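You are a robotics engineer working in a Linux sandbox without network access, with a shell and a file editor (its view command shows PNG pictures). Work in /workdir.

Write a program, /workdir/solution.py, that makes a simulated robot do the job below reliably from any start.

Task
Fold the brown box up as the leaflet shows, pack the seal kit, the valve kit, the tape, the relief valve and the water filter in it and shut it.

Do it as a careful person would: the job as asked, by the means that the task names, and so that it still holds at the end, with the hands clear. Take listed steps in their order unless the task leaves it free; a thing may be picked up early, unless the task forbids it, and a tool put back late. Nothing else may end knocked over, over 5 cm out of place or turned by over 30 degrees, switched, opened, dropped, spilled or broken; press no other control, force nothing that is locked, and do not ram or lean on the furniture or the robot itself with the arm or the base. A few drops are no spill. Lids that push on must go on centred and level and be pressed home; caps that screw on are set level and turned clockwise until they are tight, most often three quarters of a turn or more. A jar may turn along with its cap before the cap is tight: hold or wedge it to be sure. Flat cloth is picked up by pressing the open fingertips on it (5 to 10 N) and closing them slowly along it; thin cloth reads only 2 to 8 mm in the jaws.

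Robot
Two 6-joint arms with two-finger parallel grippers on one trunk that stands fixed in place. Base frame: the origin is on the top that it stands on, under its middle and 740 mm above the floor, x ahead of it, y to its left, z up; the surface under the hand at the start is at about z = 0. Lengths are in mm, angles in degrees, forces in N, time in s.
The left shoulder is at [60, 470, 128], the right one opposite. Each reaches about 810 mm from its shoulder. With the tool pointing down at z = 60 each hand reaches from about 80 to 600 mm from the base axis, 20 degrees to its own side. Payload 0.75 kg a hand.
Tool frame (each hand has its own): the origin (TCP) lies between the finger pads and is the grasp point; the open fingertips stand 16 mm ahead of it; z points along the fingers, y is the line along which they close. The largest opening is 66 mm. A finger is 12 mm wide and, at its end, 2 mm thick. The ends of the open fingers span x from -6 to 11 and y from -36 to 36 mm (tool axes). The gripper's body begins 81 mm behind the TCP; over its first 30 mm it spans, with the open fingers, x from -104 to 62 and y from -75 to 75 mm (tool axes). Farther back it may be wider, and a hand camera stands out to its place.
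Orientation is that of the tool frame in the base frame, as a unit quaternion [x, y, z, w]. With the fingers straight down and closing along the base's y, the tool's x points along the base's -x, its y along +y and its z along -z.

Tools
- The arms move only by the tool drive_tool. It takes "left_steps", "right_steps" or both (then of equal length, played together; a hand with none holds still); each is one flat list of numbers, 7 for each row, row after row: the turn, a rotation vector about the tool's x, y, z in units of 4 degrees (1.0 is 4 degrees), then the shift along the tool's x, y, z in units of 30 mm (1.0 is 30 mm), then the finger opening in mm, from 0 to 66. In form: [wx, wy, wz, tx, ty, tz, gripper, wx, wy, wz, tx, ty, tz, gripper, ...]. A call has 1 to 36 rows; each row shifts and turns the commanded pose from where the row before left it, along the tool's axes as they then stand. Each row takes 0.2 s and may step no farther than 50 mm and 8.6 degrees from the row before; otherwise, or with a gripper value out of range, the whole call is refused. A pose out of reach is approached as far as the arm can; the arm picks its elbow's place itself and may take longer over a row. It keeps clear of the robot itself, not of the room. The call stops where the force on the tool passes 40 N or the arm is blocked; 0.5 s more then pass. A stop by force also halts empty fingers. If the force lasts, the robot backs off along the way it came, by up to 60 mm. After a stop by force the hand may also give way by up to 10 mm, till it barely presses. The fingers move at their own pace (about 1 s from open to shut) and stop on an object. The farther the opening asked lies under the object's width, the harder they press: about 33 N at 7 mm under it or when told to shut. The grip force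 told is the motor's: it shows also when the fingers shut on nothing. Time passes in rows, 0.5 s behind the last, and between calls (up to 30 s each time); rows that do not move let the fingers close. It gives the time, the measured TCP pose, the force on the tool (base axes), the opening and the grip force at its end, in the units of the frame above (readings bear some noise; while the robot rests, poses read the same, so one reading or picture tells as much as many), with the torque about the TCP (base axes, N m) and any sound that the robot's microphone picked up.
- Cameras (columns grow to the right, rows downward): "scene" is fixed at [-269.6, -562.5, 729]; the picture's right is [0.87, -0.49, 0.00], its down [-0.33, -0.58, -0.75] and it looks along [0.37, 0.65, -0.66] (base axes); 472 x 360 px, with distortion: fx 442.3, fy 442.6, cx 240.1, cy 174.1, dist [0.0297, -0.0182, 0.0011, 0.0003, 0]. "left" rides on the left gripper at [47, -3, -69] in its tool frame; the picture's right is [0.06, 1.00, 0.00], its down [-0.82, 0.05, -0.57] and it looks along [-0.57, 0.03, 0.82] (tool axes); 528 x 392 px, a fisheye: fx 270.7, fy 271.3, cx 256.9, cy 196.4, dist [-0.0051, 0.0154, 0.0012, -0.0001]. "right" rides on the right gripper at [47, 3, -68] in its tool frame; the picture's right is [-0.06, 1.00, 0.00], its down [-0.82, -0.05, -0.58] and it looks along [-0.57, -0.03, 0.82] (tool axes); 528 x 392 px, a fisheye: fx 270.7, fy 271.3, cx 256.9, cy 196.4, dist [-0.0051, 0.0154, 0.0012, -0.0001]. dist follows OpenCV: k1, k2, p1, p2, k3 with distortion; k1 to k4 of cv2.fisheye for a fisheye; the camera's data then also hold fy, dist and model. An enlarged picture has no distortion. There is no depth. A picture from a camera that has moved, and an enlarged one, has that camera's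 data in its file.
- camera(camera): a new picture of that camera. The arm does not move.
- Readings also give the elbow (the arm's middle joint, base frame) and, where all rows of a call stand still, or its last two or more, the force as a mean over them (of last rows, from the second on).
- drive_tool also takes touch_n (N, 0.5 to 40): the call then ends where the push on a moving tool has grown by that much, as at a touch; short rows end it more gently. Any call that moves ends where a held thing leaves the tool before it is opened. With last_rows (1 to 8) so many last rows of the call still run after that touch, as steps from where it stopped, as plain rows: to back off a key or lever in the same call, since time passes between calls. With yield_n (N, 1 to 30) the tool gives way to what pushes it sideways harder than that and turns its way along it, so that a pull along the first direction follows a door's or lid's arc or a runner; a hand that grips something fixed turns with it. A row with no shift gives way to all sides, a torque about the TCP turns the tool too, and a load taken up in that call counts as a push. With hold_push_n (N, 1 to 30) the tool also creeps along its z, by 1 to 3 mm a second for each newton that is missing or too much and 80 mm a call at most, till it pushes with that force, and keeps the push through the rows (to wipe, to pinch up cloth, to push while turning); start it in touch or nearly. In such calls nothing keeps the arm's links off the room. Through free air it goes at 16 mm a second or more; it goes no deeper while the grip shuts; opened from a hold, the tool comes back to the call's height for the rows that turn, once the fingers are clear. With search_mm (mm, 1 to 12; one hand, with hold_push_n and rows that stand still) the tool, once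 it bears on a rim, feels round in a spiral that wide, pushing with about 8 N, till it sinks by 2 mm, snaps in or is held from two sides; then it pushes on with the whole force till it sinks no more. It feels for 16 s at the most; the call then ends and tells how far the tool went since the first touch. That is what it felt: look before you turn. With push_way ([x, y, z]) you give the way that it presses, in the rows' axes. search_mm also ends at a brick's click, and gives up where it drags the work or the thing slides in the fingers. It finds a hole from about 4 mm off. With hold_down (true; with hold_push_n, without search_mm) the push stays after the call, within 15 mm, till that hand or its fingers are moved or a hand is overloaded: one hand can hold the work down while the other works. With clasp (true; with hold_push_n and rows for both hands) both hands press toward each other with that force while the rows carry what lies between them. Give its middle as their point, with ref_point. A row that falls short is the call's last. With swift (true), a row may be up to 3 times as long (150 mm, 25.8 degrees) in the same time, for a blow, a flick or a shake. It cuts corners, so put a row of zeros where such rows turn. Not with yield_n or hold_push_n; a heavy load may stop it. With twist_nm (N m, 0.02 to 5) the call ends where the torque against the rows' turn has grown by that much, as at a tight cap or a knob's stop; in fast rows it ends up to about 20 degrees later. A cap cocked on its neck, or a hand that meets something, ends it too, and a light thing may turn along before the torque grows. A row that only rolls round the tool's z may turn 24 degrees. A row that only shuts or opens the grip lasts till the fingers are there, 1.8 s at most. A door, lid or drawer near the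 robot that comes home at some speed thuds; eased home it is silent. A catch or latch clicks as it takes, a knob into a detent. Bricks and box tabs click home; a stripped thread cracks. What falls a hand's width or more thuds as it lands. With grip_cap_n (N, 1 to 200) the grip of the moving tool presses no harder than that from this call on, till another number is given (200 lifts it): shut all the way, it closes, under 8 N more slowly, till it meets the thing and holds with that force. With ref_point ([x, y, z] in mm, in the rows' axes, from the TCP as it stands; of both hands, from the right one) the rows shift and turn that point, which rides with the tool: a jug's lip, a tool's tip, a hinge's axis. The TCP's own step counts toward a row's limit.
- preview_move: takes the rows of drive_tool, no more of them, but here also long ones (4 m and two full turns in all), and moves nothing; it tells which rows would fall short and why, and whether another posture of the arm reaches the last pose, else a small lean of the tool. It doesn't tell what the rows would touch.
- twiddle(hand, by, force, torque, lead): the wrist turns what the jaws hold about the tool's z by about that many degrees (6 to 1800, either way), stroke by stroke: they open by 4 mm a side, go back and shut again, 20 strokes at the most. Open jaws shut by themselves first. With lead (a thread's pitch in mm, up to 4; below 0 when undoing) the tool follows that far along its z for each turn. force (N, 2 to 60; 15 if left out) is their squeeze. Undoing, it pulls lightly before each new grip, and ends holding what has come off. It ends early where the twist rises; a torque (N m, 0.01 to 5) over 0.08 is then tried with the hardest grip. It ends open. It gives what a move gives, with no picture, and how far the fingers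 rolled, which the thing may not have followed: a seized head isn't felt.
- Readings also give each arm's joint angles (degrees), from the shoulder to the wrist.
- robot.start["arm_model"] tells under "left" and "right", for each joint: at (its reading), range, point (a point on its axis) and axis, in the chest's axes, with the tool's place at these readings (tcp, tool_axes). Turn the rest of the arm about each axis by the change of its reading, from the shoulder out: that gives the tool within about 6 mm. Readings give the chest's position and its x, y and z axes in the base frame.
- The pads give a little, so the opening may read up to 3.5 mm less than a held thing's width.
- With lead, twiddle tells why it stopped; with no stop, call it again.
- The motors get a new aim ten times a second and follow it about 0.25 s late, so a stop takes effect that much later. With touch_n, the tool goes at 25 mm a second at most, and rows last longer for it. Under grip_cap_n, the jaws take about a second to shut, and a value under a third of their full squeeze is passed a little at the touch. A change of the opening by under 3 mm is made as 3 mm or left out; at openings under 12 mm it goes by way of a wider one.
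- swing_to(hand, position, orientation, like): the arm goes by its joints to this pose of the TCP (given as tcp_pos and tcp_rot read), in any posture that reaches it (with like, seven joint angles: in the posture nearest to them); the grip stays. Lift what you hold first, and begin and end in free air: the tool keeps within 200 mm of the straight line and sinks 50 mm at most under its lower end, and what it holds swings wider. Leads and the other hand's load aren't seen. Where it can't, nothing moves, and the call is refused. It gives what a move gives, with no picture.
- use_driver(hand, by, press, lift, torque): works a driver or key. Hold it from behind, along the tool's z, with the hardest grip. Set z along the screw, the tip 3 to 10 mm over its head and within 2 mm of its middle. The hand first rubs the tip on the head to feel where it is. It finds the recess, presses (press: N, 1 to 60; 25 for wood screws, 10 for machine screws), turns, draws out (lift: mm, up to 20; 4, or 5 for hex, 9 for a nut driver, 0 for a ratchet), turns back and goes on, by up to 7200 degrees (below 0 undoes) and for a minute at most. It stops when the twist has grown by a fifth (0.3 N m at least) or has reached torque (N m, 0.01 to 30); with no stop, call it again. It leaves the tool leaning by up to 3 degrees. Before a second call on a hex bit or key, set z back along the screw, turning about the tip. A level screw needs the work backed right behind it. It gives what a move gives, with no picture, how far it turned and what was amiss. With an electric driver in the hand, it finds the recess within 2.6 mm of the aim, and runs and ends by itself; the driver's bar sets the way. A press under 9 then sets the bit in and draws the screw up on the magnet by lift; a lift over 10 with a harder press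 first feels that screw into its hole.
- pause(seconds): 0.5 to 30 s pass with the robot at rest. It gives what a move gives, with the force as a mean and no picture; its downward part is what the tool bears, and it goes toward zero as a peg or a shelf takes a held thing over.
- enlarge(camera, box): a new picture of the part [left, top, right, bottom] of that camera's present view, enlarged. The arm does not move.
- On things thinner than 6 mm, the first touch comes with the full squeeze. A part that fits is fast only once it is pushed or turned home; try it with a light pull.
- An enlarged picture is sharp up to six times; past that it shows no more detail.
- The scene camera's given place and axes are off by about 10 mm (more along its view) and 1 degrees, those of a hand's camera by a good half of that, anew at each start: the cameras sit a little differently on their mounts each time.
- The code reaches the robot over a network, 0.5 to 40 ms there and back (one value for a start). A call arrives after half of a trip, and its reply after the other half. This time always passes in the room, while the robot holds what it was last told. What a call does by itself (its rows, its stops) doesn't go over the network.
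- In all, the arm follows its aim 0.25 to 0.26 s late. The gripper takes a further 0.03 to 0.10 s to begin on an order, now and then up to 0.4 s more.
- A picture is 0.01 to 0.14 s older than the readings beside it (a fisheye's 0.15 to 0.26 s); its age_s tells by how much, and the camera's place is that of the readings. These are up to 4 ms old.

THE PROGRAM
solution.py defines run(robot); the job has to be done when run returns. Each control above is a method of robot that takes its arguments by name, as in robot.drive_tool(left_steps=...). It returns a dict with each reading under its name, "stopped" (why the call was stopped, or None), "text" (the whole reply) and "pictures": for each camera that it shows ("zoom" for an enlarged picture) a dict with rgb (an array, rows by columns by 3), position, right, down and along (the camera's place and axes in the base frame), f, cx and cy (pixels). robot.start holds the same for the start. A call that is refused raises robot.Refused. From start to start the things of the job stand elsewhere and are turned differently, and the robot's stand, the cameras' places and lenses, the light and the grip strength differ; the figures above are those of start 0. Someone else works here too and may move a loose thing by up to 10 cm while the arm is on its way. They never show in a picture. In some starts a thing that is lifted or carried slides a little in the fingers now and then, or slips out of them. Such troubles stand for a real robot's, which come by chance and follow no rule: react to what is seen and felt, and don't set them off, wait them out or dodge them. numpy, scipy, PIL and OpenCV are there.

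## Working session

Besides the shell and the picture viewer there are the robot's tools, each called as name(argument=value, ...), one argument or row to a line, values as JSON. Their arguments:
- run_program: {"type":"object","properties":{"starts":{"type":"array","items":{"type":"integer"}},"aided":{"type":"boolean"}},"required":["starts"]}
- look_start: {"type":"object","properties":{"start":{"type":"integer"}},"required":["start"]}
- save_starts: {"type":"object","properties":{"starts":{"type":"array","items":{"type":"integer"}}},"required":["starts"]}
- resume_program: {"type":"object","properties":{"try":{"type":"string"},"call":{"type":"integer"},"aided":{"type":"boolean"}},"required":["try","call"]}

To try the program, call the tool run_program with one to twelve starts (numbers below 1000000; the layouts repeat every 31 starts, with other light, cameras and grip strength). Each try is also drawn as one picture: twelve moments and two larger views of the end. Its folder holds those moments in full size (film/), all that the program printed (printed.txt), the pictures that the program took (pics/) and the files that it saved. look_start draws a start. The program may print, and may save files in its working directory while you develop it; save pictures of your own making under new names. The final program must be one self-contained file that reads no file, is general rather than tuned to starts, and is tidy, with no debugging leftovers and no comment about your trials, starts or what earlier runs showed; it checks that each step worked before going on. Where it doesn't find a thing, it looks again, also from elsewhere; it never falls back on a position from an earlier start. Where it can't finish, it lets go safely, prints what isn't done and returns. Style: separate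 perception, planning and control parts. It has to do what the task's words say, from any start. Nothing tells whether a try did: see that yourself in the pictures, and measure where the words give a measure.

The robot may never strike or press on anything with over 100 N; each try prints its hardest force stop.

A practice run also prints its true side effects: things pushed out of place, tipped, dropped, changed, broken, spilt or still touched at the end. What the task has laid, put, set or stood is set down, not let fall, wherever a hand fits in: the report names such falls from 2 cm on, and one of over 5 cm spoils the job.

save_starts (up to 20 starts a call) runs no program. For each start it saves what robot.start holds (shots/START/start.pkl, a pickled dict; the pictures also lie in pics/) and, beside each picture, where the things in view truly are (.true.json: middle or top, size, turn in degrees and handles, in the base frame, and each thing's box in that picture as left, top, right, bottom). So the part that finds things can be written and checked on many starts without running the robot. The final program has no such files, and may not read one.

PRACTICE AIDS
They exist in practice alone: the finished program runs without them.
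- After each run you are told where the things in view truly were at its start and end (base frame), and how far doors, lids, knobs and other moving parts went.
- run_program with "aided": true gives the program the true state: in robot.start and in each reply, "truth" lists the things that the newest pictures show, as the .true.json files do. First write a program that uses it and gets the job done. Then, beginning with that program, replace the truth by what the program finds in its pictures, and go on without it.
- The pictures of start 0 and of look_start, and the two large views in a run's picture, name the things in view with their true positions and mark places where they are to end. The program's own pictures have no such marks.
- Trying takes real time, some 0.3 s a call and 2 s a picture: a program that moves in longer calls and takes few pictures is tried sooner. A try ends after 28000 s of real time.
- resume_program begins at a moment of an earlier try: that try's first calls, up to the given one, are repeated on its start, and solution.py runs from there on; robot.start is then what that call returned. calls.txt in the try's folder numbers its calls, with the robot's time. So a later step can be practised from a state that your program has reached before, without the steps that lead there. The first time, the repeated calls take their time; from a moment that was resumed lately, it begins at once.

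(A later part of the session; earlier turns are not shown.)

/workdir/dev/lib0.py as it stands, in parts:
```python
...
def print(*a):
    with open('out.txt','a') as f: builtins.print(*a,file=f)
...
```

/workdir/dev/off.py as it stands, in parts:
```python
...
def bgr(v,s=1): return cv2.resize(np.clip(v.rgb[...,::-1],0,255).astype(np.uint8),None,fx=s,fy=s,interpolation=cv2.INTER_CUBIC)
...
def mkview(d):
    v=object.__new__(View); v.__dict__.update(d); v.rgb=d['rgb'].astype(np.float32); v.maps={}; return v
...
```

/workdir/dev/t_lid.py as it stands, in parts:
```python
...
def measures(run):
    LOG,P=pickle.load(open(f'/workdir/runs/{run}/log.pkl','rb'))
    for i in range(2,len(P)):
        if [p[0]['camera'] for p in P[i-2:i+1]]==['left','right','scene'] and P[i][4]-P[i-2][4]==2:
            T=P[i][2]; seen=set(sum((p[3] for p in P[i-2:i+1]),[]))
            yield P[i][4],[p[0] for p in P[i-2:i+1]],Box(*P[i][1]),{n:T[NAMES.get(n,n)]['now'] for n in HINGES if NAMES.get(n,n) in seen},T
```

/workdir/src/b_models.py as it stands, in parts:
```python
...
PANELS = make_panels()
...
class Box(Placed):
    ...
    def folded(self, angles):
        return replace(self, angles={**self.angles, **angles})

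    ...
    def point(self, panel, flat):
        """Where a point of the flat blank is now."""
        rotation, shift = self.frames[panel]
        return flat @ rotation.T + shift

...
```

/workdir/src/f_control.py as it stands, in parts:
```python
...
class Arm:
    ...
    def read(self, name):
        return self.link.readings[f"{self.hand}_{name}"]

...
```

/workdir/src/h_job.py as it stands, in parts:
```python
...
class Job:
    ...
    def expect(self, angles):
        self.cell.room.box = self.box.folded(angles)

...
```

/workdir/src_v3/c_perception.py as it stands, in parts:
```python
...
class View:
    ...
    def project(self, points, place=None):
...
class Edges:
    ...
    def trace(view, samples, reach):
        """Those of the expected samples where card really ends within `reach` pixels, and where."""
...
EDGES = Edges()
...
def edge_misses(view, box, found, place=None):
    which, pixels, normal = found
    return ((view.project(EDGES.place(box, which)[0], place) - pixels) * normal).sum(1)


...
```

```bash
cd /workdir && for s in 143 109 221; do echo "## $s"; sed -n '/CHECKPOINT s9/,$p' runs/061_start$s/out.txt | cut -c1-150 | head -$([ $s = 221 ] && echo 40 || echo 17); done; echo "## 245"; sed -n '/CHECKPOINT s9/,$p' runs/061_start245/out.txt | cut -c1-150 | head -62; grep -h "CHECKPOINT s9" runs/061_*/out.txt | cut -c1-60
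```

```text
## 143
CHECKPOINT s9 call 276 t 453.0 [173 36 6] rim=80 inner=99
merit 17.9 -1
meas #282 t459 [2.1 1.  1.2]
rocked #285 r (0.6 -78.4 27.5) e(0.6 -0.9 -0.1) F(2 7 -2) g8 [172 30 6 t20] rim=80 inner=100
merit 16.0 (60, 3, 28)
meas #290 t471 [ 1.2 -4.3  0.9] back -3/0
grip   #292 l (59.8 292.9 135.9) e(-0.2 -2.5 -0.1) F(2 -0 3) g2 [173 29 6 t20] rim=80 inner=100 lid=1 flap=23
up     #294 l (65.8 58.2 233.9) e(5.8 -7.5 4.2) F(-4 9 -3) g2 [178 41 6 t4] rim=81 inner=100 lid=9 flap=-12
off    #297 l (71.2 248.4 201.0) e(0.2 -0.6 -0.1) F(-1 -1 -4) g30 [174 41 6 t1] rim=79 inner=101 lid~1 flap=-1
meas #304 t498 [1.4 1.1 1. ] lid -1/1
TROUBLE #304 the back wall does not stand | raise_back [174 39 6] rim=79 inner=100 lid~1 flap=-1
meas #313 t505 [0.5 1.5 0.8] lid -2/-0
merit 17.8 -1
meas #320 t512 [0.9 1.9 1. ]
rocked #323 r (-0.2 -79.1 27.9) e(-0.2 -1.6 0.3) F(2 7 -3) g8 [174 33 6 t19] rim=79 inner=101 lid=-1 flap=-1
merit 17.0 (0, 1, 18)
meas #328 t522 [ 2.4 -4.   0.9] back 37/0
## 109
CHECKPOINT s9 call 253 t 422.0 [180 -23 175] rim=80 inner=99
merit 17.9 1
meas #259 t428 [0.1 1.3 0.5]
rocked #262 l (0.4 -78.5 28.5) e(0.4 -1.0 0.9) F(-3 6 -2) g8 [179 -16 175 t20] rim=80 inner=100 back~-1
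merit 16.1 (-60, 4, 28)
meas #267 t440 [-2.   4.6  0.8] back -2/-1
grip   #269 r (-60.1 292.1 139.9) e(-0.1 -2.0 0.3) F(-3 -2 1) g2 [179 -15 175 t20] rim=80 inner=100 back~-1 lid=1 flap=24
up     #271 r (-63.0 62.3 237.6) e(-3.0 -3.5 7.9) F(3 9 -4) g2 [181 -26 175 t4] rim=81 inner=99 back~-1 lid=8 flap=-12
off    #274 r (-70.0 252.3 203.5) e(0.9 3.3 2.4) F(-0 -1 -3) g30 [179 -27 175 t1] rim=79 inner=101 back~-1 lid~1 flap=-1
meas #281 t466 [-0.6  1.   0.2] lid 0/1
TROUBLE #281 the back wall does not stand | raise_back [180 -26 175] rim=79 inner=100 back~-1 lid~1 flap=-1
meas #290 t473 [-0.2  1.1  0.1] lid -1/-0
merit 17.8 1
meas #297 t481 [-0.3  1.2  0.2]
rocked #300 l (0.1 -77.8 29.6) e(0.1 -0.4 2.0) F(-2 6 -1) g8 [180 -20 175 t20] rim=79 inner=101 back~-1 lid=-1 flap=-1
merit 17.0 (0, 0, 18)
meas #305 t490 [-0.9  6.2  0.4] back 36/-1
## 221
CHECKPOINT s9 call 292 t 481.9 [193 25 -2] rim=80 inner=100
merit 17.8 -1
meas #298 t488 [-0.9 -0.9 -0.4]
rocked #301 r (1.1 -78.1 27.0) e(1.1 -0.6 -0.6) F(2 7 -1) g8 [193 20 -2 t20] rim=80 inner=100
merit 16.1 (60, 3, 28)
meas #306 t500 [-1.4 -3.4  0.2] back -1/0
grip   #308 l (59.3 292.1 144.4) e(-0.7 -0.7 1.9) F(3 -1 0) g2 [193 19 -2 t20] rim=80 inner=100 lid=1 flap=25
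up     #310 l (57.8 60.4 235.2) e(-2.2 -5.4 5.6) F(-3 8 -2) g2 [196 28 -2] rim=80 inner=101 lid=17 flap=-11
off    #313 l (70.1 249.5 202.3) e(-0.8 0.5 1.2) F(-1 -1 -4) g30 [195 30 -3 t1] rim=80 inner=101 lid~8 flap=-1
meas #320 t526 [-1.2  0.8  0.6] lid 5/8
TROUBLE #320 the back wall does not stand | raise_back [194 32 -3] rim=80 inner=100 lid~8 flap=-1
meas #329 t533 [-1.   9.   0.6] lid -4/7
merit 17.8 -1
meas #336 t541 [-1.4  6.6  0.1]
rocked #339 r (-1.2 -77.8 29.0) e(-1.2 -0.4 1.4) F(1 7 -1) g18 [192 28 -3] rim=80 inner=100 lid~7 flap=-1
merit 16.9 (0, 1, 18)
meas #344 t550 [ 1.6 -0.4 -2.3] back 47/0
grip   #346 l (2.1 174.2 265.1) e(2.1 -0.5 -1.8) F(-1 -1 1) g2 [193 35 -3 t21] rim=81 inner=100 lid=7 flap=15
up     #348 l (5.4 77.7 234.8) e(5.4 -1.1 3.6) F(-1 4 -2) g2 [195 44 -3 t1] rim=80 inner=100 lid=13 flap=-9
off    #351 l (-2.5 264.5 193.2) e(-2.5 2.8 1.1) F(-0 -2 -3) g30 [195 46 -3 t2] rim=80 inner=100 lid=7
meas #358 t574 [-1.9 -0.4  0.2] lid 8/7
TROUBLE #358 the back wall does not stand | raise_back [195 44 -3] rim=80 inner=99 lid=7
meas #368 t582 [-1.7  0.1  0.2] lid 7/7
merit 17.8 -1
meas #375 t590 [-1.9 -0.2  0.1]
rocked #378 r (0.2 -79.0 27.0) e(0.2 -1.6 -0.6) F(1 8 -2) g8 [196 38 -3 t20] rim=80 inner=100 lid=7
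merit 17.0 (-60, 1, 18)
meas #383 t600 [-0.9 -2.1  0.3] back 34/0
grip   #385 l (-60.0 195.1 256.7) e(0.0 2.4 -0.6) F(2 -2 2) g2 [196 37 -3 t20] rim=80 inner=100 lid=7 flap=17 lw=1
up     #387 l (-60.9 39.5 229.9) e(-0.9 -6.4 4.5) F(-2 8 -2) g2 [198 48 -3 t1] rim=80 inner=100 lid=16 flap=-11 lw=1
off    #390 l (-62.6 234.7 214.7) e(-2.6 3.7 -2.2) F(-2 -2 -4) g30 [195 49 -3 t1] rim=80 inner=100 lid~8 flap=1 lw=1
meas #397 t624 [-1.6 -0.4  0.5] lid 7/8
CHECKPOINT s10 call 398 t 626.3 [196 49 -3] rim=80 inner=99 lid~8 flap=1 lw=1
meas #403 t632 [-1.1 -0.5  0.5]
meas #408 t636 [-0.5 -0.5  0.5] back 39/40 lid 8/7
merit -13.9 2
TROUBLE #408 the left hand has no room to work | choose < _dch < fold_wing [195 49 -3] rim~80 inner=99 back=40 lid=7 flap=1 lw~1
meas #417 t644 [-1.   0.1  0.5] lid 7/7 lw -1/1
meas #422 t648 [-0.7  0.2  0.5]
meas #427 t652 [-1.2 -0.   0.5] back 39/39 lid 7/7
## 245
CHECKPOINT s9 call 293 t 514.2 [180 26 12] rim=80 inner=100
merit 17.9 -1
meas #299 t521 [ 0.4 -0.1 -0.1]
rocked #302 r (0.2 -78.2 27.3) e(0.2 -0.8 -0.3) F(5 7 -3) g8 [180 20 12 t20] rim=80 inner=100 back~-1
merit 15.9 (60, 3, 28)
meas #307 t532 [ 1.1 -4.7  0.2] back -2/-1
grip   #309 l (58.7 294.0 137.7) e(-1.3 -0.6 -0.5) F(1 -1 3) g2 [180 19 12 t20] rim=80 inner=100 back~-1 lid=1 flap=26
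up     #311 l (61.3 56.8 232.6) e(1.3 -8.9 3.0) F(-2 8 -3) g2 [182 28 12 t2] rim=80 inner=101 back~-1 lid=12 flap=-12
off    #314 l (71.2 249.0 200.3) e(0.3 0.0 -0.8) F(-1 -1 -4) g30 [180 29 12 t1] rim=79 inner=101 back~-1 lid=4 flap=-1
meas #321 t558 [-1.9 -1.  -0.1] lid 2/3
TROUBLE #321 the back wall does not stand | raise_back [180 29 12] rim=79 inner=100 back~-1 lid=3 flap=-1
meas #330 t565 [-2.7  0.5 -0.1] lid 0/3
merit 17.8 -1
meas #337 t572 [-0.7  1.8  0.4]
rocked #340 r (-1.6 -77.3 28.5) e(-1.6 0.1 0.9) F(4 6 -2) g8 [178 26 13 t20] rim=79 inner=101 back~-1 lid=3 flap=-1
merit 16.8 (60, 1, 18)
meas #345 t582 [ 1.8 -3.2  0.4] back 37/-1
grip   #347 l (59.9 200.1 255.2) e(-0.1 1.5 0.7) F(1 -5 2) g2 [178 25 13 t20] rim=80 inner=101 back~-1 lid=3 flap=15
up     #349 l (62.0 60.6 234.1) e(2.0 -4.3 4.6) F(1 8 -3) g2 [179 34 13 t1] rim=80 inner=101 back~-1 lid=10 flap=-10
off    #352 l (56.8 254.4 200.2) e(-3.2 4.9 -3.0) F(-2 -1 -4) g30 [178 34 14] rim=79 inner=101 back~-1 lid=4
meas #359 t605 [ 0.2  1.9 -0.2] lid 2/3
TROUBLE #359 the back wall does not stand | raise_back [177 34 14] rim=79 inner=100 back~-1 lid=3
meas #368 t612 [ 2.1  0.2 -0.7] lid 20/3
merit 17.8 -1
meas #375 t620 [ 1.7  0.1 -0.7]
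rocked #378 r (-1.1 -75.9 28.1) e(-1.1 1.5 0.5) F(4 7 -2) g8 [176 30 14 t20] rim=79 inner=101 back~-1 lid=3
merit 12.5 (0, 7, 18)
meas #383 t629 [ 2.7 -7.4  0.2] back 22/-1
grip   #385 l (-0.3 200.6 250.7) e(-0.3 1.3 0.1) F(3 -4 1) g2 [176 29 14 t20] rim=79 inner=101 back~-1 lid=3 flap=19
  ! ['left hand out of reach, approached as far as the arm can: row 21 (row 21: the arm would meet the other arm; short by 4.0 mm and 1.0 degrees)']
up     #387 l (0.6 7.3 214.8) e(0.6 -0.9 4.8) F(-2 12 -3) g2 [175 40 15 t4] rim=79 inner=101 back~-1 lid=28 flap=-11
off    #390 l (19.6 191.8 231.2) e(-1.0 6.4 -0.5) F(-5 3 -4) g30 [174 40 15 t2] rim=79 inner=102 back~-1 lid=13
meas #397 t654 [ 0.6 -1.9  0.4] lid 18/13
CHECKPOINT s10 call 398 t 655.9 [174 39 14] rim=78 inner=101 back~-1 lid=13
meas #404 t662 [ 0.4 -2.3  0.3]
meas #409 t666 [-0.8 -0.8  0.3] back 51/53 lid 14/13
merit -2.3 4
grip   #413 l (-134.9 165.7 153.3) e(-0.9 -0.2 -0.8) F(-1 -1 2) g0 [174 38 15] rim~78 inner=101 back=42 lid=12 lw=1
TROUBLE #413 the left wing is not between the fingers | check_grip < turn_panel < fold_wing [174 38 15] rim~78 inner=101 back=42 lid=12 lw=1
meas #423 t685 [-2.  -0.4 -0.7] lid 11/11 lw 1/1
meas #428 t688 [-1.9 -0.4 -0.7]
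meas #433 t692 [-2.  -0.1 -0.7] back 41/42 lid 11/11
merit -0.5 4
grip   #436 l (-133.8 195.5 132.1) e(0.2 0.1 -1.8) F(-2 1 4) g2 [173 39 15] rim~78 inner=101 back=41 lid=11 lw=1
held   #438 l (-88.6 174.5 149.9) e(-0.2 1.4 -1.2) F(-3 -6 -1) g2 [173 39 14] rim~78 inner=101 back=42 lid=10 lw=116
off    #441 l (-117.4 189.7 180.2) e(0.7 1.6 0.9) F(2 -0 -5) g30 [173 39 15] rim~78 inner=101 back=43 lid=9 lw=65
swept  #442 l (-91.2 191.3 136.4) e(0.8 1.9 0.3) F(-7 -2 1) g44 [173 38 14] rim~78 inner=101 back=41 lid=9 lw=122
  ! ['stopped in row 3 (left hand): the held thing left the tool; the commanded pose is now the measured one']
  ! ['stopped in row 1 (left hand): the held thing left the tool; the commanded pose is now the measured one']
flat 4.5 32.3 #446 l (-88.9 193.8 134.0) e(0.1 0.5 0.9) F(1 8 7) g4 [174 41 15] rim~78 inner=101 back=37 lid=17 lw=172
open   #447 l (-89.0 192.8 134.4) e(0.0 -0.6 1.3) F(-1 3 3) g22 [174 42 15] rim~78 inner=101 back=39 lid=12 lw=137
out    #448 l (-141.9 211.1 159.2) e(1.7 1.5 -1.8) F(1 -1 -4) g44 [174 44 15] rim~78 inner=101 back=39 lid=12 lw=103
meas #452 t732 [ 0.5 -0.6 -0.2] lw 49/103 back 37/39 lid 14/12
TROUBLE #452 the left wing has sprung back | fold_wing [174 44 15] rim~78 inner=101 back=39 lid=12 lw=103
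meas #462 t742 [-2.   0.5 -0.3] lid 10/10 lw 52/103
meas #468 t746 [-1.5  0.8 -0.2]
meas #473 t750 [-0.4  1.2  0. ] back 37/39 lid 12/10
merit -0.8 4
grip   #477 l (-122.4 185.5 141.0) e(-0.7 0.6 -1.7) F(-2 1 2) g0 [174 43 15] rim~78 inner=101 back=39 lid=11 lw=103
TROUBLE #477 the left wing is not between the fingers | check_grip < turn_panel < fold_wing [174 43 15] rim~78 inner=101 back=39 lid=11 lw=103
meas #487 t764 [-1.9  1.   0. ] lid 10/11 lw 55/103
meas #492 t768 [-2.1  1.1 -0. ]
CHECKPOINT s9 call 383 t 607.1 [164 28 -1] rim=78 inner=102
CHECKPOINT s9 call 253 t 422.0 [180 -23 175] rim=80 inner=99
CHECKPOINT s9 call 276 t 453.0 [173 36 6] rim=80 inner=99
CHECKPOINT s9 call 292 t 481.9 [193 25 -2] rim=80 inner=100
CHECKPOINT s9 call 261 t 431.6 [168 32 6] rim=80 inner=100
CHECKPOINT s9 call 293 t 514.2 [180 26 12] rim=80 inner=100
CHECKPOINT s9 call 408 t 654.2 [164 26 2] rim=80 inner=99
```

```bash
cd /workdir && cat src/c_perception.py | sed -n '1,400p'; cat dev/off.py dev/t_lid.py
```

```text
# ======================================================================================
# Perception
# ======================================================================================

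class View:
    """A picture with its camera. `axes` holds the picture's right, down and along as columns."""

    def __init__(self, camera, picture, gains=1.0):
        self.camera = camera
        self.rgb = cv2.GaussianBlur(np.asarray(picture["rgb"], np.float32), (0, 0), 0.7) * gains
        self.position = np.array(picture["position"], float)
        self.axes = np.array([picture["right"], picture["down"], picture["along"]], float).T
        self.told = self.position, self.axes
        self.focal = vec(picture["f"], picture.get("fy", picture["f"]))
        self.centre = vec(picture["cx"], picture["cy"])
        self.fisheye = picture.get("model") == "fisheye"
        self.distortion = picture.get("dist", np.zeros(5))
        self.joints = None                          # of the arm that carries the camera, as read
        self.hands = np.empty((0, 3)), np.empty(0)  # balls that may hide things
        self.maps = {}

    def project(self, points, place=None):
        position, axes = place or (self.position, self.axes)
        seen = (points - position) @ axes
        k = self.distortion
        if self.fisheye:
            radius = np.hypot(seen[..., :1], seen[..., 1:2]) + 1e-9
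            angle = np.arctan2(radius, seen[..., 2:])
            flat = seen[..., :2] / radius * angle * np.polyval([k[3], k[2], k[1], k[0], 1], angle ** 2)
        else:
            flat = np.clip(seen[..., :2] / np.maximum(seen[..., 2:], 1.0), -1.1, 1.1)
            r2 = (flat ** 2).sum(-1, keepdims=True)
            skew = vec(k[3], k[2])
            flat = flat * (np.polyval([k[4], k[1], k[0], 1], r2) + 2 * (flat @ skew)[..., None]) + r2 * skew
        return flat * self.focal + self.centre

    def covers(self, pixels, margin=0):
        height, width = self.rgb.shape[:2]
        return ((pixels >= margin) & (pixels <= vec(width, height) - 1 - margin)).all(-1)

    def colours(self, pixels):
        """Colours at a two-dimensional array of pixels."""
        return cv2.remap(self.rgb, pixels.astype(np.float32), None, cv2.INTER_LINEAR)

    def evidence(self, colour):
        """A picture of how strongly the colour shows; not a number where an arm is in the way."""
        if colour not in self.maps:
            strength = 0.7 * np.abs(np.log((self.rgb.max(-1) + 6) / (100 if colour == BLACK else 25)))
            shown = (colour.matches(self.rgb) * strength).astype(np.float32)
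            for centre, radius in zip(*self.hands):
                depth = (centre - self.position) @ self.axes[:, 2]
                if depth > radius + 12:
                    cv2.circle(shown, np.round(self.project(centre)).astype(int).tolist(),
                               int(self.focal[0] * (radius + 3) / depth), np.nan, -1)
            self.maps[colour] = shown
        return self.maps[colour]

    def behind_hands(self, points, margin=2.0):
        centres, radii = self.hands
        centres = centres - self.position
        apart = np.linalg.norm(centres, axis=1) > radii + 12
        centres, radii = centres[apart], radii[apart]
        rays = points - self.position
        along = unit(rays) @ centres.T
        aside = (centres ** 2).sum(1) - along ** 2
        nearer = (along > 0) & (along < np.linalg.norm(rays, axis=-1, keepdims=True) + radii)
        return (nearer & (aside < (radii + margin) ** 2)).any(-1)


def chroma(rgb):
    """Redness and warmth: the logarithms of red over green and of green over blue."""
    logs = np.log(np.maximum(rgb, 0) + 6)
    return logs[..., :2] - logs[..., 1:]


@dataclass(frozen=True)
class Colour:
    """Ranges of redness, warmth and brightness in a balanced picture."""
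    redness: tuple
    warmth: tuple
    brightness: tuple = (42, np.inf)

    def matches(self, rgb):
        values = np.concatenate([chroma(rgb), rgb.max(-1, keepdims=True)], -1)
        low, high = np.array([self.redness, self.warmth, self.brightness]).T
        return ((values > low) & (values < high)).all(-1)


BROWN = Colour((0.04, 0.26), (0.06, 0.54))
PALE = Colour((-0.1, 0.08), (-0.1, 0.17), (70, np.inf))
PAPER = Colour((-0.1, 0.5), (-0.1, 0.8))
BLUE = Colour((-2.0, -0.13), (-2.0, -0.1), (30, np.inf))
YELLOW = Colour((0.0, 0.45), (0.55, 4.0))
BLACK = Colour((-0.17, 0.2), (-0.25, 0.25), (-1, 94))
TABLE = vec(80, 105, 82)
CARD_CHROMA = vec(0.155, 0.3)


def colour_gains(views):
    """Factors that take a camera's cast and brightness out, judged by the green table top."""
    rgb = np.concatenate([view.rgb[::4, ::4].reshape(-1, 3) for view in views])
    rgb = rgb[(rgb[:, 1] > 0.35 * np.percentile(rgb[:, 1], 95)) & (chroma(rgb)[:, 1] > 0)]
    redness = chroma(rgb)[:, 0]
    return (TABLE / np.median(rgb[redness < np.percentile(redness, 2) + 0.1], 0)).astype(np.float32)


def card_gains(view, edges):
    """Factors that take the rest of the cast out, judged by the card inside these edges."""
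    _, pixels, normal = edges
    redness, warmth = np.median(chroma(view.colours((pixels - 4 * normal)[None])[0]), 0) - CARD_CHROMA
    return np.exp([-redness, 0, warmth]).astype(np.float32)


class Border:
    """Points round a plain-coloured part of a thing, in the thing's frame, and the directions out of it."""

    def __init__(self, colour, outlines, spacing, hole=False):
        points, out = [], []
        for corners in map(np.array, outlines):
            ends = np.roll(corners, -1, 0)
            normal = np.cross(corners, ends).sum(0) * (-1 if hole else 1)
            for start, end in zip(corners, ends):
                count = 1 + int(np.linalg.norm(end - start) / spacing)
                points += [start + (k + 0.5) / count * (end - start) for k in range(count)]
                out += [unit(np.cross(end - start, normal))] * count
        self.colour, self.points, self.out = colour, np.array(points), np.array(out)

    def contrast(self, view, places, margin):
        """For each row of x, y and yaw and each point: 1 where the colour ends there, -1 where it begins."""
        own = np.r_[self.points - margin * self.out, self.points + margin * self.out]
        spots = own @ turn(Z, -places[:, 2]) + (places * vec(1, 1, 0))[:, None]
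        values = cv2.remap(view.evidence(self.colour), view.project(spots).astype(np.float32), None,
                           cv2.INTER_LINEAR, borderValue=np.nan)
        return np.nan_to_num(np.tanh(4 * np.subtract(*np.hsplit(values, 2))))


def rectangle(length, width, z, middle=0.0):
    return [(middle + x * length / 2, y * width / 2, z) for x, y in ((-1, -1), (1, -1), (1, 1), (-1, 1))]


def circle(radius, z):
    return [(radius * cos(angle), radius * sin(angle), z) for angle in range(0, 360, 15)]


def box_border(box, view):
    """The box's silhouette as that view has it."""
    border = Border(BROWN, [box.local(box.point(name, panel.ring)) for name, panel in PANELS.items()], 31)
    rays = (border.points + 7 * border.out) @ box.axes.T + box.at(0, 0, 0) - view.position
    free = ~behind_card(view, box, view.position + 3 * rays, -1)
    border.points, border.out = border.points[free], border.out[free]
    return border


def prism(start, end, radius):
    return [(x, radius * cos(angle), 10.5 + radius * sin(angle)) for x in (start, end) for angle in range(0, 360, 60)]


LEAFLET_BORDER = Border(PAPER, [[(x, min(y, LEAFLET_TOP), LEAFLET[2] if y > 0 else 2)
                                 for x, y, _ in rectangle(*2 * LEAFLET)]], 20)
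BOARD_BORDER = Border(PALE, [rectangle(2 * BOARD[0] - 5, 2 * BOARD[1] - 5, BOARD[2])], 20)
KIT = rectangle(70, 45, 0) + rectangle(70, 45, 20)
LOOKS = {       # for each spare its convex parts: colour, corners and whether it is a hole
    "seal kit": [(BLUE, KIT, False)],
    "valve kit": [(YELLOW, KIT, False)],
    "tape": [(PALE, circle(25.5, 18), False), (PALE, circle(12.5, 18), True)],
    "relief valve": [(YELLOW, prism(-11, 17, 11.5), False), (BLACK, prism(-28, -19, 9), False)],
    "water filter": [(BLACK, prism(-17, 17, 11.5), False)],
}


def spare_borders(name, level, place=None, view=None):
    """The silhouettes of a spare that lies at this height: as the view has them, or else from above."""
    borders = []
    for colour, corners, hole in LOOKS[name]:
        corners = np.array(corners, float) + level * Z
        if view:
            flat = view.project(corners @ place.axes.T + place.at(0, 0, 0))
        else:
            flat, corners[:, 2] = corners[:, :2], corners[:, 2].mean()
        hull = cv2.convexHull(flat.astype(np.float32), returnPoints=False)[:, 0]
        borders.append(Border(colour, [corners[hull]], 7 if name == "tape" else 4, hole))
    return borders


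def search(sights, near, reach, swing, step):
    """Where a thing stands within `reach` and `swing` of `near`, and the share of its border that is seen.

    `sights` are pairs of a view and the thing's borders. The grid begins at `step` and is refined.
    """
    size = max(np.linalg.norm(border.points[:, :2], axis=1).max() for border in sights[0][1])

    def best_round(middle, reach, swing, step):
        twist = min(20.0, np.degrees(1.2 * step / size))
        shifts, twists = (by * np.arange(-np.ceil(most / by), np.ceil(most / by) + 1)
                          for most, by in ((reach, step), (swing, twist)))
        found = []
        for yaw in twists:
            places = middle + np.array(list(itertools.product(shifts, shifts, [yaw])))
            shares = np.mean([np.hstack([border.contrast(view, places, 0.8 * step + 0.6) for border in borders]).mean(1)
                              for view, borders in sights], 0)
            found.append((shares.max(), *places[shares.argmax()]))
        return sorted(found, reverse=True)

    found = best_round(vec(near.x, near.y, near.yaw), reach, swing, step)[:6]
    while step > 1.1:
        found = [best_round(vec(*place), step, min(swing, np.degrees(step / size)), step / 2)[0]
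                 for _, *place in found]
        step /= 2
    share, *place = max(found)
    return replace(near, x=place[0], y=place[1], yaw=place[2]), share


def search_box(views, near, reach, swing, step=16):
    return search([(view, [box_border(near, view)]) for view in views], near, reach, swing, step)


def search_spare(views, name, near, reach, level):
    """Where a spare lies in the view that shows it best, and the share of its border that is seen."""
    found, swing = [], 0 if name == "tape" else 180
    for view in views:
        place, _ = search([(view, spare_borders(name, level))], Placed(near.x, near.y, 0), reach, swing, 7)
        found.append(search([(view, spare_borders(name, level, place, view))], place, 6, swing / 10, 3))
    return max(found, key=lambda pair: pair[1])


class Edges:
    """Sample points along the cut edges of the card, on both of its faces."""

    def __init__(self):
        rows = []
        for index, (name, panel) in enumerate(PANELS.items()):
            for outline in [panel.outline] + (SLOTS if name == "base" else []):
                for start, end in zip(np.array(outline), np.roll(outline, -1, 0)):
                    length = np.linalg.norm(end - start)
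                    along = (end - start) / length
                    out = vec(along[1], -along[0])
                    out *= np.sign(outline_distance(outline, (start + end) / 2 + 0.3 * out))
                    out *= -1 if outline in SLOTS else 1
                    for way in np.linspace(2.5, length - 2.5, int(length / 5)):
                        point = start + way * along
                        if outline in SLOTS or not self.on_card(point + out):
                            rows += [(index, *point, z, *out, 0) for z in (0, CARD)]
        rows = np.array(rows)
        self.panel, self.points, self.out = rows[:, 0].astype(int), rows[:, 1:4], rows[:, 4:]

    @staticmethod
    def on_card(point):
        return any(outline_distance(panel.outline, point) < 0 for panel in PANELS.values())

    def place(self, box, which=slice(None)):
        """The samples in the base frame, and the orientations of their panels."""
        frames = box.frames
        rotation = np.array([frames[name][0] for name in PANELS])[self.panel[which]]
        shift = np.array([frames[name][1] for name in PANELS])[self.panel[which]]
        return np.einsum("nij,nj->ni", rotation, self.points[which]) + shift, rotation

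    def expect(self, view, box, wanted=True):
        """The samples that the view should show, their pixels and the outward normals there."""
        points, rotation = self.place(box)
        face = rotation[:, :, 2] * np.where(self.points[:, 2:] > 0, 1, -1)
        pixels = view.project(points)
        facing = (unit(view.position - points) * face).sum(1) > 0.12
        which = np.flatnonzero(wanted & facing & view.covers(pixels, 6))
        which = which[~view.behind_hands(points[which])]
        which = which[~behind_card(view, box, points[which], self.panel[which])]
        points, pixels = points[which], pixels[which]
        out = np.einsum("nij,nj->ni", rotation[which], self.out[which])
        along = view.project(points + 0.5 * np.cross(out, face[which])) - pixels
        normal = unit(along[:, ::-1] * vec(1, -1))
        normal *= np.sign(((view.project(points + 0.5 * out) - pixels) * normal).sum(1))[:, None]
        return which, pixels, normal

    def find(self, view, box, reach):
        return self.trace(view, self.expect(view, box), reach)

    @staticmethod
    def trace(view, samples, reach):
        """Those of the expected samples where card really ends within `reach` pixels, and where."""
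        which, pixels, normal = samples
        if not len(which):
            return which, pixels, normal
        offsets = np.arange(-reach - 3, reach + 3.01, 0.5)
        rgb = view.colours(pixels[:, None] + offsets[:, None] * normal[:, None])
        red, redness = rgb[..., 0], chroma(rgb)[..., 0]
        fall = red[:, 5:-7] - red[:, 7:-5]
        darker = np.minimum(red[:, 9:-3], red[:, 12:]) < 0.62 * red[:, :-12]
        ends = BROWN.matches(rgb[:, :-12]) & (darker | (redness[:, :-12] - redness[:, 12:] > 0.13))
        ends &= (fall > 4) & (fall >= np.roll(fall, 1, 1)) & (fall > np.roll(fall, -1, 1))
        ends[:, [0, -1]] = False
        found = np.flatnonzero(ends.any(1))
        best = np.where(ends[found], np.abs(offsets[6:-6]), np.inf).argmin(1)
        before, peak, after = (fall[found, best + k] for k in (-1, 0, 1))
        offset = offsets[6:-6][best] + 0.25 * (before - after) / (before - 2 * peak + after - 1e-6)
        return which[found], pixels[found] + offset[:, None] * normal[found], normal[found]


def behind_card(view, box, points, own_panel):
    hidden = np.zeros(len(points), bool)
    frames = box.frames
    for index, (name, panel) in enumerate(PANELS.items()):
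        rotation, shift = frames[name]
        eye, far = (view.position - shift) @ rotation, (points - shift) @ rotation
        beyond = (far[:, 2] - CARD / 2) * -np.sign(eye[2] - CARD / 2)
        crossing = np.flatnonzero((beyond > 0) & (own_panel != index))
        share = (CARD / 2 - eye[2]) / (far[crossing, 2:] - eye[2])
        hidden[crossing] |= outline_distance(panel.outline, eye + share * (far[crossing] - eye)) < 1.0
    return hidden


EDGES = Edges()


def robust_fit(misses, guess, mean, spread, scale):
    """Gauss-Newton fit with Cauchy weights and a normal prior; gives values and their spreads."""
    values = np.array(guess, float)
    for _ in range(2):
        miss = misses(values)
        slope = np.array([(misses(values + 0.01 * e) - miss) / 0.01 for e in np.eye(len(values))]).T
        step = np.zeros(len(values))
        for _ in range(6):
            weight = 1 / (scale ** 2 + (miss + slope @ step) ** 2) / 4
            normal = slope.T * weight @ slope + np.diag(spread ** -2.0)
            step = np.linalg.solve(normal, (mean - values) / spread ** 2 - slope.T @ (weight * miss))
        values += step
    return values, np.sqrt(np.diag(np.linalg.inv(normal)))


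def edge_misses(view, box, found, place=None):
    which, pixels, normal = found
    return ((view.project(EDGES.place(box, which)[0], place) - pixels) * normal).sum(1)


def align_view(view, box):
    """Moves the view's camera until the flat blank lies as pictured; gives the edges that agree."""
    rough, _ = search_box([view], box, 110, 10)
    rotation = turn(Z, box.yaw - rough.yaw)
    view.position = box.at(0, 0, 0) + rotation @ (view.position - rough.at(0, 0, 0))
    view.axes = rotation @ view.axes
    position, axes, change = view.position, view.axes, np.zeros(6)

    def place(values):
        return position + values[:3], from_rotvec(values[3:]) @ axes

    for reach in (20, 12, 6, 3):
        found = EDGES.find(view, box, reach)
        change, _ = robust_fit(lambda values: edge_misses(view, box, found, place(values)),
                               change, np.zeros(6), vec(20, 20, 20, 4, 4, 4), reach / 6)
        view.position, view.axes = place(change)
    agree = np.abs(edge_misses(view, box, found)) < 1.0
    return tuple(part[agree] for part in found)


def agreement(views, box, panels, reach=4):
    """How many edge samples of these panels the views should show, and how many they do show."""
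    indices = [list(PANELS).index(name) for name in panels]
    expected = found = 0
    for view in views:
        samples = EDGES.expect(view, box, np.isin(EDGES.panel, indices))
        expected += len(samples[0])
        found += len(EDGES.trace(view, samples, reach)[0])
    return expected, found


class Silhouettes:
    """Compares boxes with the brown parts of some views."""

    SHRINK = 3

    def __init__(self, views):
        self.views, self.weights = views, []
        for view in views:
            brown, lit = view.evidence(BROWN), view.rgb.max(-1) > BROWN.brightness[0]
            signs = np.nan_to_num(np.where(brown == 0, -1.0 * lit, np.sign(brown)))
            self.weights.append(signs[::self.SHRINK, ::self.SHRINK] / ((signs > 0).sum() / self.SHRINK ** 2 + 2000))

    def overlap(self, box):
        rings = [box.point(name, panel.ring) for name, panel in PANELS.items()]
        total = 0.0
        for view, weights in zip(self.views, self.weights):
            pixels = np.clip(view.project(np.vstack(rings)) / self.SHRINK, -999, 999)
            covered = np.zeros(weights.shape, np.uint8)
            for ring in np.split((16 * pixels).astype(np.int32), np.cumsum([len(ring) for ring in rings[:-1]])):
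                cv2.fillPoly(covered, [ring], 1, shift=4)
            total += (weights * covered).sum()
        return total

    def scan(self, box, ranges):
        """The box with that combination of the creases' angles which suits best."""
        def fitness(angles):
            change = sum(abs(angle - box.angles[name]) for name, angle in angles.items())
            return self.overlap(box.folded(angles)) - change / 1e4

        return box.folded(max((dict(zip(ranges, angles)) for angles in itertools.product(*ranges.values())), key=fitness))


def scan_lid(views, box):
    """The box with back wall, lid and flap as the views show them, however they stand."""
    silhouettes = Silhouettes(views)
import sys,glob,pickle,json,time
sys.path.insert(0,'/workdir')
from mont import mont
for _f in sorted(glob.glob('/workdir/src/*.py')): exec(compile(open(_f).read(),_f,'exec'))
np.set_printoptions(precision=1,suppress=True,linewidth=200)
def shot(n):
    st=pickle.load(open(f'/workdir/shots/{n}/start.pkl','rb')); T={}
    for f in glob.glob(f'/workdir/shots/{n}/pics/*.true.json'):
        d=json.load(open(f))
        for t in (d if isinstance(d,list) else d['things']): T[t['name']]=t
    return st,T
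def bgr(v,s=1): return cv2.resize(np.clip(v.rgb[...,::-1],0,255).astype(np.uint8),None,fx=s,fy=s,interpolation=cv2.INTER_CUBIC)
def dots(im,px,c=(0,0,255),s=1,r=1):
    for u in np.reshape(px,(-1,2)):
        if np.abs(u).max()<3000: cv2.circle(im,(int(round((u[0]+.5)*s-.5)),int(round((u[1]+.5)*s-.5))),r,c,-1)
    return im
import os
SH=sorted(int(n) for n in os.listdir('/workdir/shots'))
def layouts():
    L={}
    for n in SH:
        _,T=shot(n)
        for k,t in T.items(): L.setdefault(n%31,{}).setdefault(k,[]).append((n,t))
    return L
def mkview(d):
    v=object.__new__(View); v.__dict__.update(d); v.rgb=d['rgb'].astype(np.float32); v.maps={}; return v
def data54(n):
    D=pickle.load(open(f'/workdir/runs/054_start{n}/views.pkl','rb'))
    return {k:([mkview(x) for x in v] if k=='cal' else mkview(v) if isinstance(v,dict) and 'rgb' in v else v) for k,v in D.items()}
exec(open('/workdir/dev/off.py').read())
NAMES={'front':'front wall','rim':'wall top','inner':'inner wall','back':'back wall','flap':'lid flap','left wing':'left lid wing','right wing':'right lid wing'}
def measures(run):
    LOG,P=pickle.load(open(f'/workdir/runs/{run}/log.pkl','rb'))
    for i in range(2,len(P)):
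        if [p[0]['camera'] for p in P[i-2:i+1]]==['left','right','scene'] and P[i][4]-P[i-2][4]==2:
            T=P[i][2]; seen=set(sum((p[3] for p in P[i-2:i+1]),[]))
            yield P[i][4],[p[0] for p in P[i-2:i+1]],Box(*P[i][1]),{n:T[NAMES.get(n,n)]['now'] for n in HINGES if NAMES.get(n,n) in seen},T
```

```bash
cd /workdir && sed -n '400,470p' src/c_perception.py; cat > dev/t_view.py <<'EOF'
exec(open('/workdir/dev/t_lid.py').read())
def draw(v,box,c,names=None):
    im=v if isinstance(v,np.ndarray) else None
def sheet(items,out='view/a.png',scale=1.0,names=None):
    rows=[]
    for run,call in items:
        for cl,vs,b,ta,T in measures(run):
            if cl==call:
                row=[]
                for d in vs:
                    v=mkview(d); im=bgr(v); tb=b.folded(ta)
                    for n,p in PANELS.items():
                        if names and n not in names: continue
                        cv2.polylines(im,[np.clip(v.project(tb.point(n,p.ring)),-3000,3000).astype(np.int32)],True,(255,255,0),1)
                    row.append(cv2.resize(im,(528,392)))
                rows.append(np.hstack(row))
    im=np.vstack(rows); cv2.imwrite(out,cv2.resize(im,None,fx=scale,fy=scale,interpolation=cv2.INTER_AREA))
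EOF
python3 - <<'EOF'
exec(open('/workdir/dev/t_view.py').read())
sheet([('061_start245',452),('061_start245',462),('061_start105',51)],names=['left wing','right side'],scale=0.95)
EOF
```

```text
    silhouettes = Silhouettes(views)
    box = silhouettes.scan(box, {"back": range(0, 91, 10), "lid": range(0, 101, 10)})
    for step in (4, 4, 2):
        box = silhouettes.scan(box, {"flap": range(0, 121, 2 * step)})
        box = silhouettes.scan(box, {name: np.clip(box.angles[name] + step * np.arange(-3, 4), 0, most)
                                     for name, most in (("back", 92), ("lid", 110))})
    return box


def scan_crease(views, box, name, angles):
    """The box with the crease at that one of the angles which suits the views best."""
    carried = [name]
    for other, panel in PANELS.items():
        if panel.parent in carried:
            carried.append(other)

    def fitness(angle):
        expected, found = agreement(views, box.folded({name: angle}), carried)
        return (found + 1) / (expected + 6) - abs(angle - box.angles[name]) / 1000

    return box.folded({name: float(max(angles, key=fitness))})


def fit_box(views, box, spreads, reaches=(14, 7, 3)):
    """Fits the box's place and creases to the edges in the views.

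    `spreads` says how far "x", "y", "yaw" and any crease may be off; the same is given back.
    """
    names = list(spreads)
    mean = np.array([box.angles[name] if name in HINGES else getattr(box, name) for name in names])

    def shaped(values):
        given = dict(zip(names, values))
        place = {name: given.pop(name) for name in names if name not in HINGES}
        return replace(box, **place).folded(given)

    def misses(values):
        return np.concatenate([edge_misses(view, shaped(values), f) for view, f in zip(views, found)])

    values = mean
    for reach in reaches:
        found = [EDGES.find(view, shaped(values), reach) for view in views]
        values, left = robust_fit(misses, values, mean, np.array(list(spreads.values())), reach / 5)
    return shaped(values), dict(zip(names, left))


def camera_shift(views, mount):
    """How far a hand's camera sits off its told place (tool axes), from where the open fingers show."""
    def border(grown):
        backs = np.linspace(1.5, 16, 6)
        one = np.array([(7.75 + 0.25 * d + grown, 1.5 + 0.41 * d, 16 - d + grown) for d in backs]
                       + [(x, -1.4 * grown, 16) for x in np.linspace(-1, 7, 6)]
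                       + [(-1.75 - 0.35 * d, 0.1 * d - 1.5 * grown, 16 - d) for d in backs]) + OPEN / 2 * Y
        return np.vstack([one, one * vec(1, -1, 1)])

    brightness = np.percentile([view.rgb.max(-1) for view in views], 60, axis=0)
    light = np.clip(brightness, 25, 105).astype(np.float32)
    best = ZERO
    for step, reach, grown in ((1.5, 24, 1.0), (0.4, 2.4, 0.5), (0.1, 0.6, 0.3)):
        steps = np.arange(-reach, reach + 0.01, step)
        shifts = best + np.stack(np.meshgrid(steps, steps, steps), -1).reshape(-1, 1, 3)
        outside, inside = (cv2.remap(light, views[0].project(border(side * grown) - shifts, mount)
                                     .astype(np.float32).reshape(len(steps) ** 2, -1, 2), None, cv2.INTER_LINEAR)
                           for side in (1, -1))
        contrast = (outside - inside).reshape(len(shifts), -1).mean(1)
        best = shifts[contrast.argmax(), 0]
    return best


@dataclass(frozen=True)
class ArmErrors:
```

View /workdir/view/a.png

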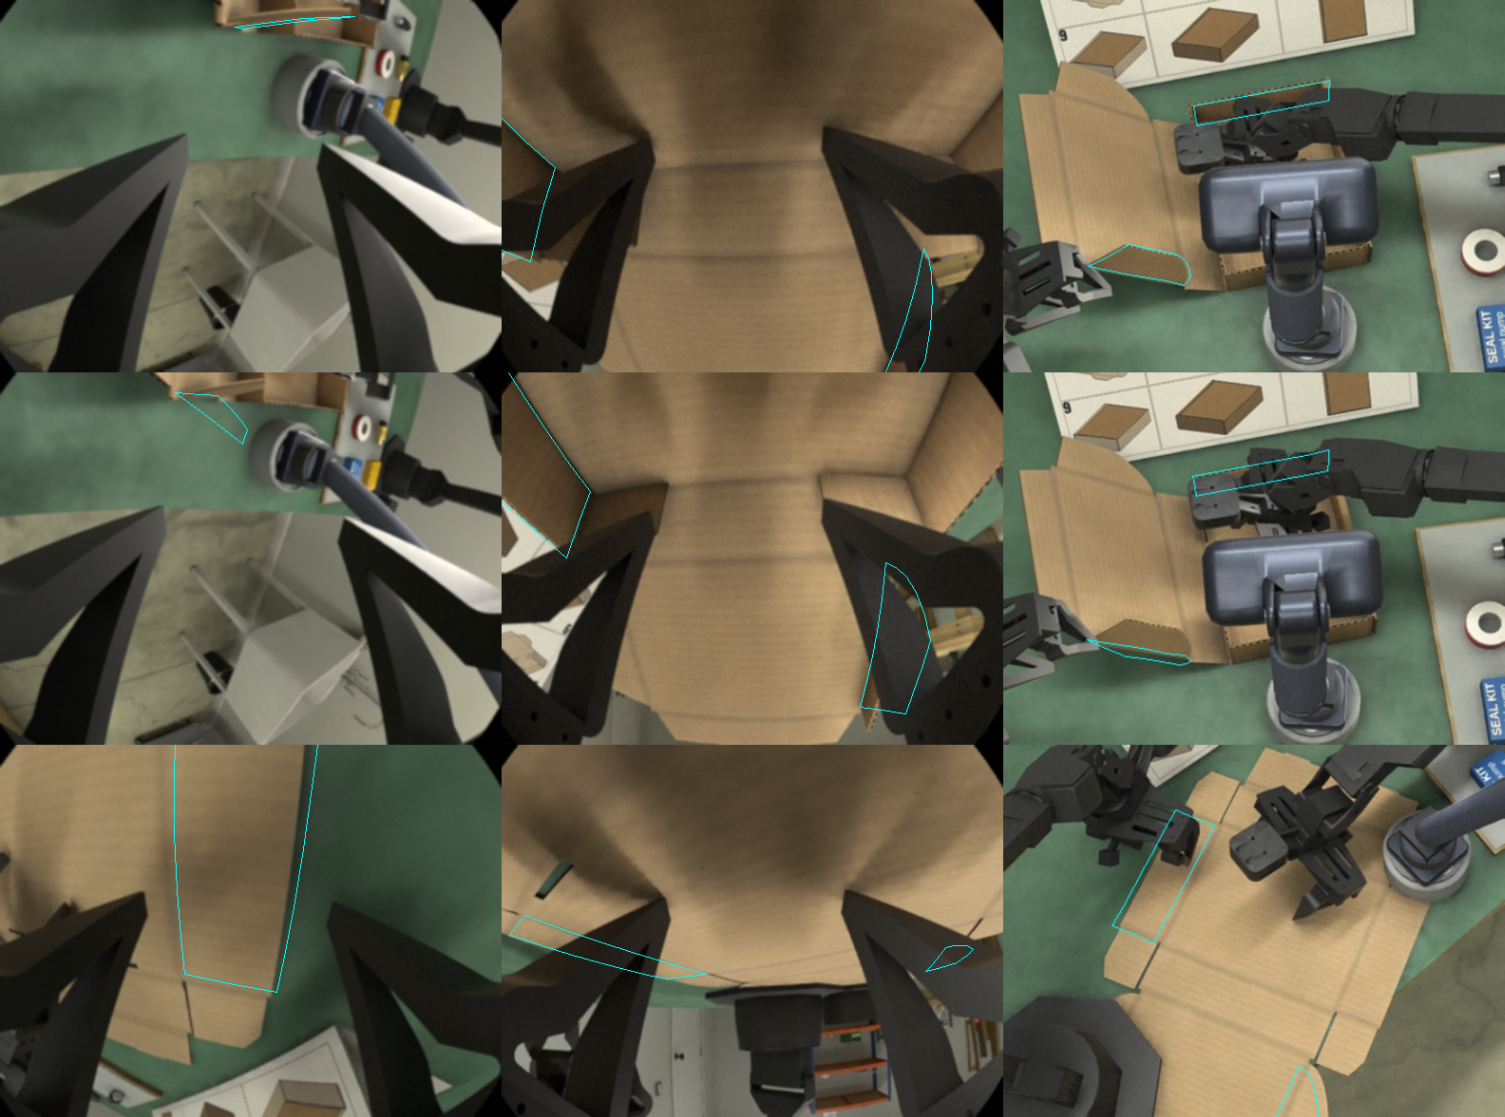

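```bash
cd /workdir && python3 - <<'EOF'
exec(open('/workdir/dev/t_view.py').read())
for run in sorted(os.listdir('runs')):
    if run[:3] in('059','061'):
        try: cl,vs,b,ta,T=next(measures(run))
        except Exception as e: continue
        v=mkview(vs[2]); out=[]
        for r in (3,20):
            s=EDGES.expect(v,b); f=EDGES.trace(v,s,r); out.append((len(s[0]),len(f[0]),round(float(np.median(np.abs(edge_misses(v,b,f)))),1)))
        print(run,out,v.position)
sheet([('061_start105',42),('059_start105',next(measures('059_start105'))[0])],scale=0.95)
EOF
ls runs/061_start105/pics | head -20
```

```text
059_start100 [(258, 199, 0.7), (258, 205, 0.7)] [-159.1  556.4  949.8]
059_start105 [(293, 216, 1.1), (293, 229, 1.1)] [-249.7  275.6 1077.8]
059_start109 [(218, 179, 0.4), (218, 186, 0.5)] [ 444.   277.8 1026.7]
059_start143 [(241, 184, 0.9), (241, 192, 0.9)] [-220.1  529.4  967.8]
059_start49 [(365, 217, 0.5), (365, 228, 0.5)] [-439.9 -365.2  818.2]
059_start62 [(319, 171, 0.7), (319, 192, 0.9)] [-319.7 -661.   748.3]
061_start100 [(252, 194, 0.6), (252, 204, 0.7)] [-157.4  556.   951. ]
061_start105 [(283, 205, 1.1), (283, 214, 1.1)] [-250.3  275.  1077.8]
061_start109 [(217, 176, 0.5), (217, 181, 0.5)] [ 443.9  277.5 1026.8]
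061_start143 [(241, 185, 0.9), (241, 191, 0.9)] [-220.2  529.4  967.9]
061_start221 [(241, 162, 0.7), (241, 169, 0.7)] [ -43.6  430.  1080.1]
061_start236 [(323, 246, 0.6), (323, 248, 0.6)] [-379.1  -24.3 1372.8]
061_start245 [(308, 239, 0.5), (308, 239, 0.5)] [-420.5  -10.  1359.8]
061_start49 [(323, 181, 0.5), (323, 189, 0.5)] [-439.4 -365.8  818.2]
000_left.json
000_left.png
000_right.json
000_right.png
000_scene.json
000_scene.png
009_left.json
009_left.png
013_right.json
013_right.png
017_left.json
017_left.png
021_right.json
021_right.png
028_left.json
028_left.png
029_right.json
029_right.png
033_left.json
033_left.png
```

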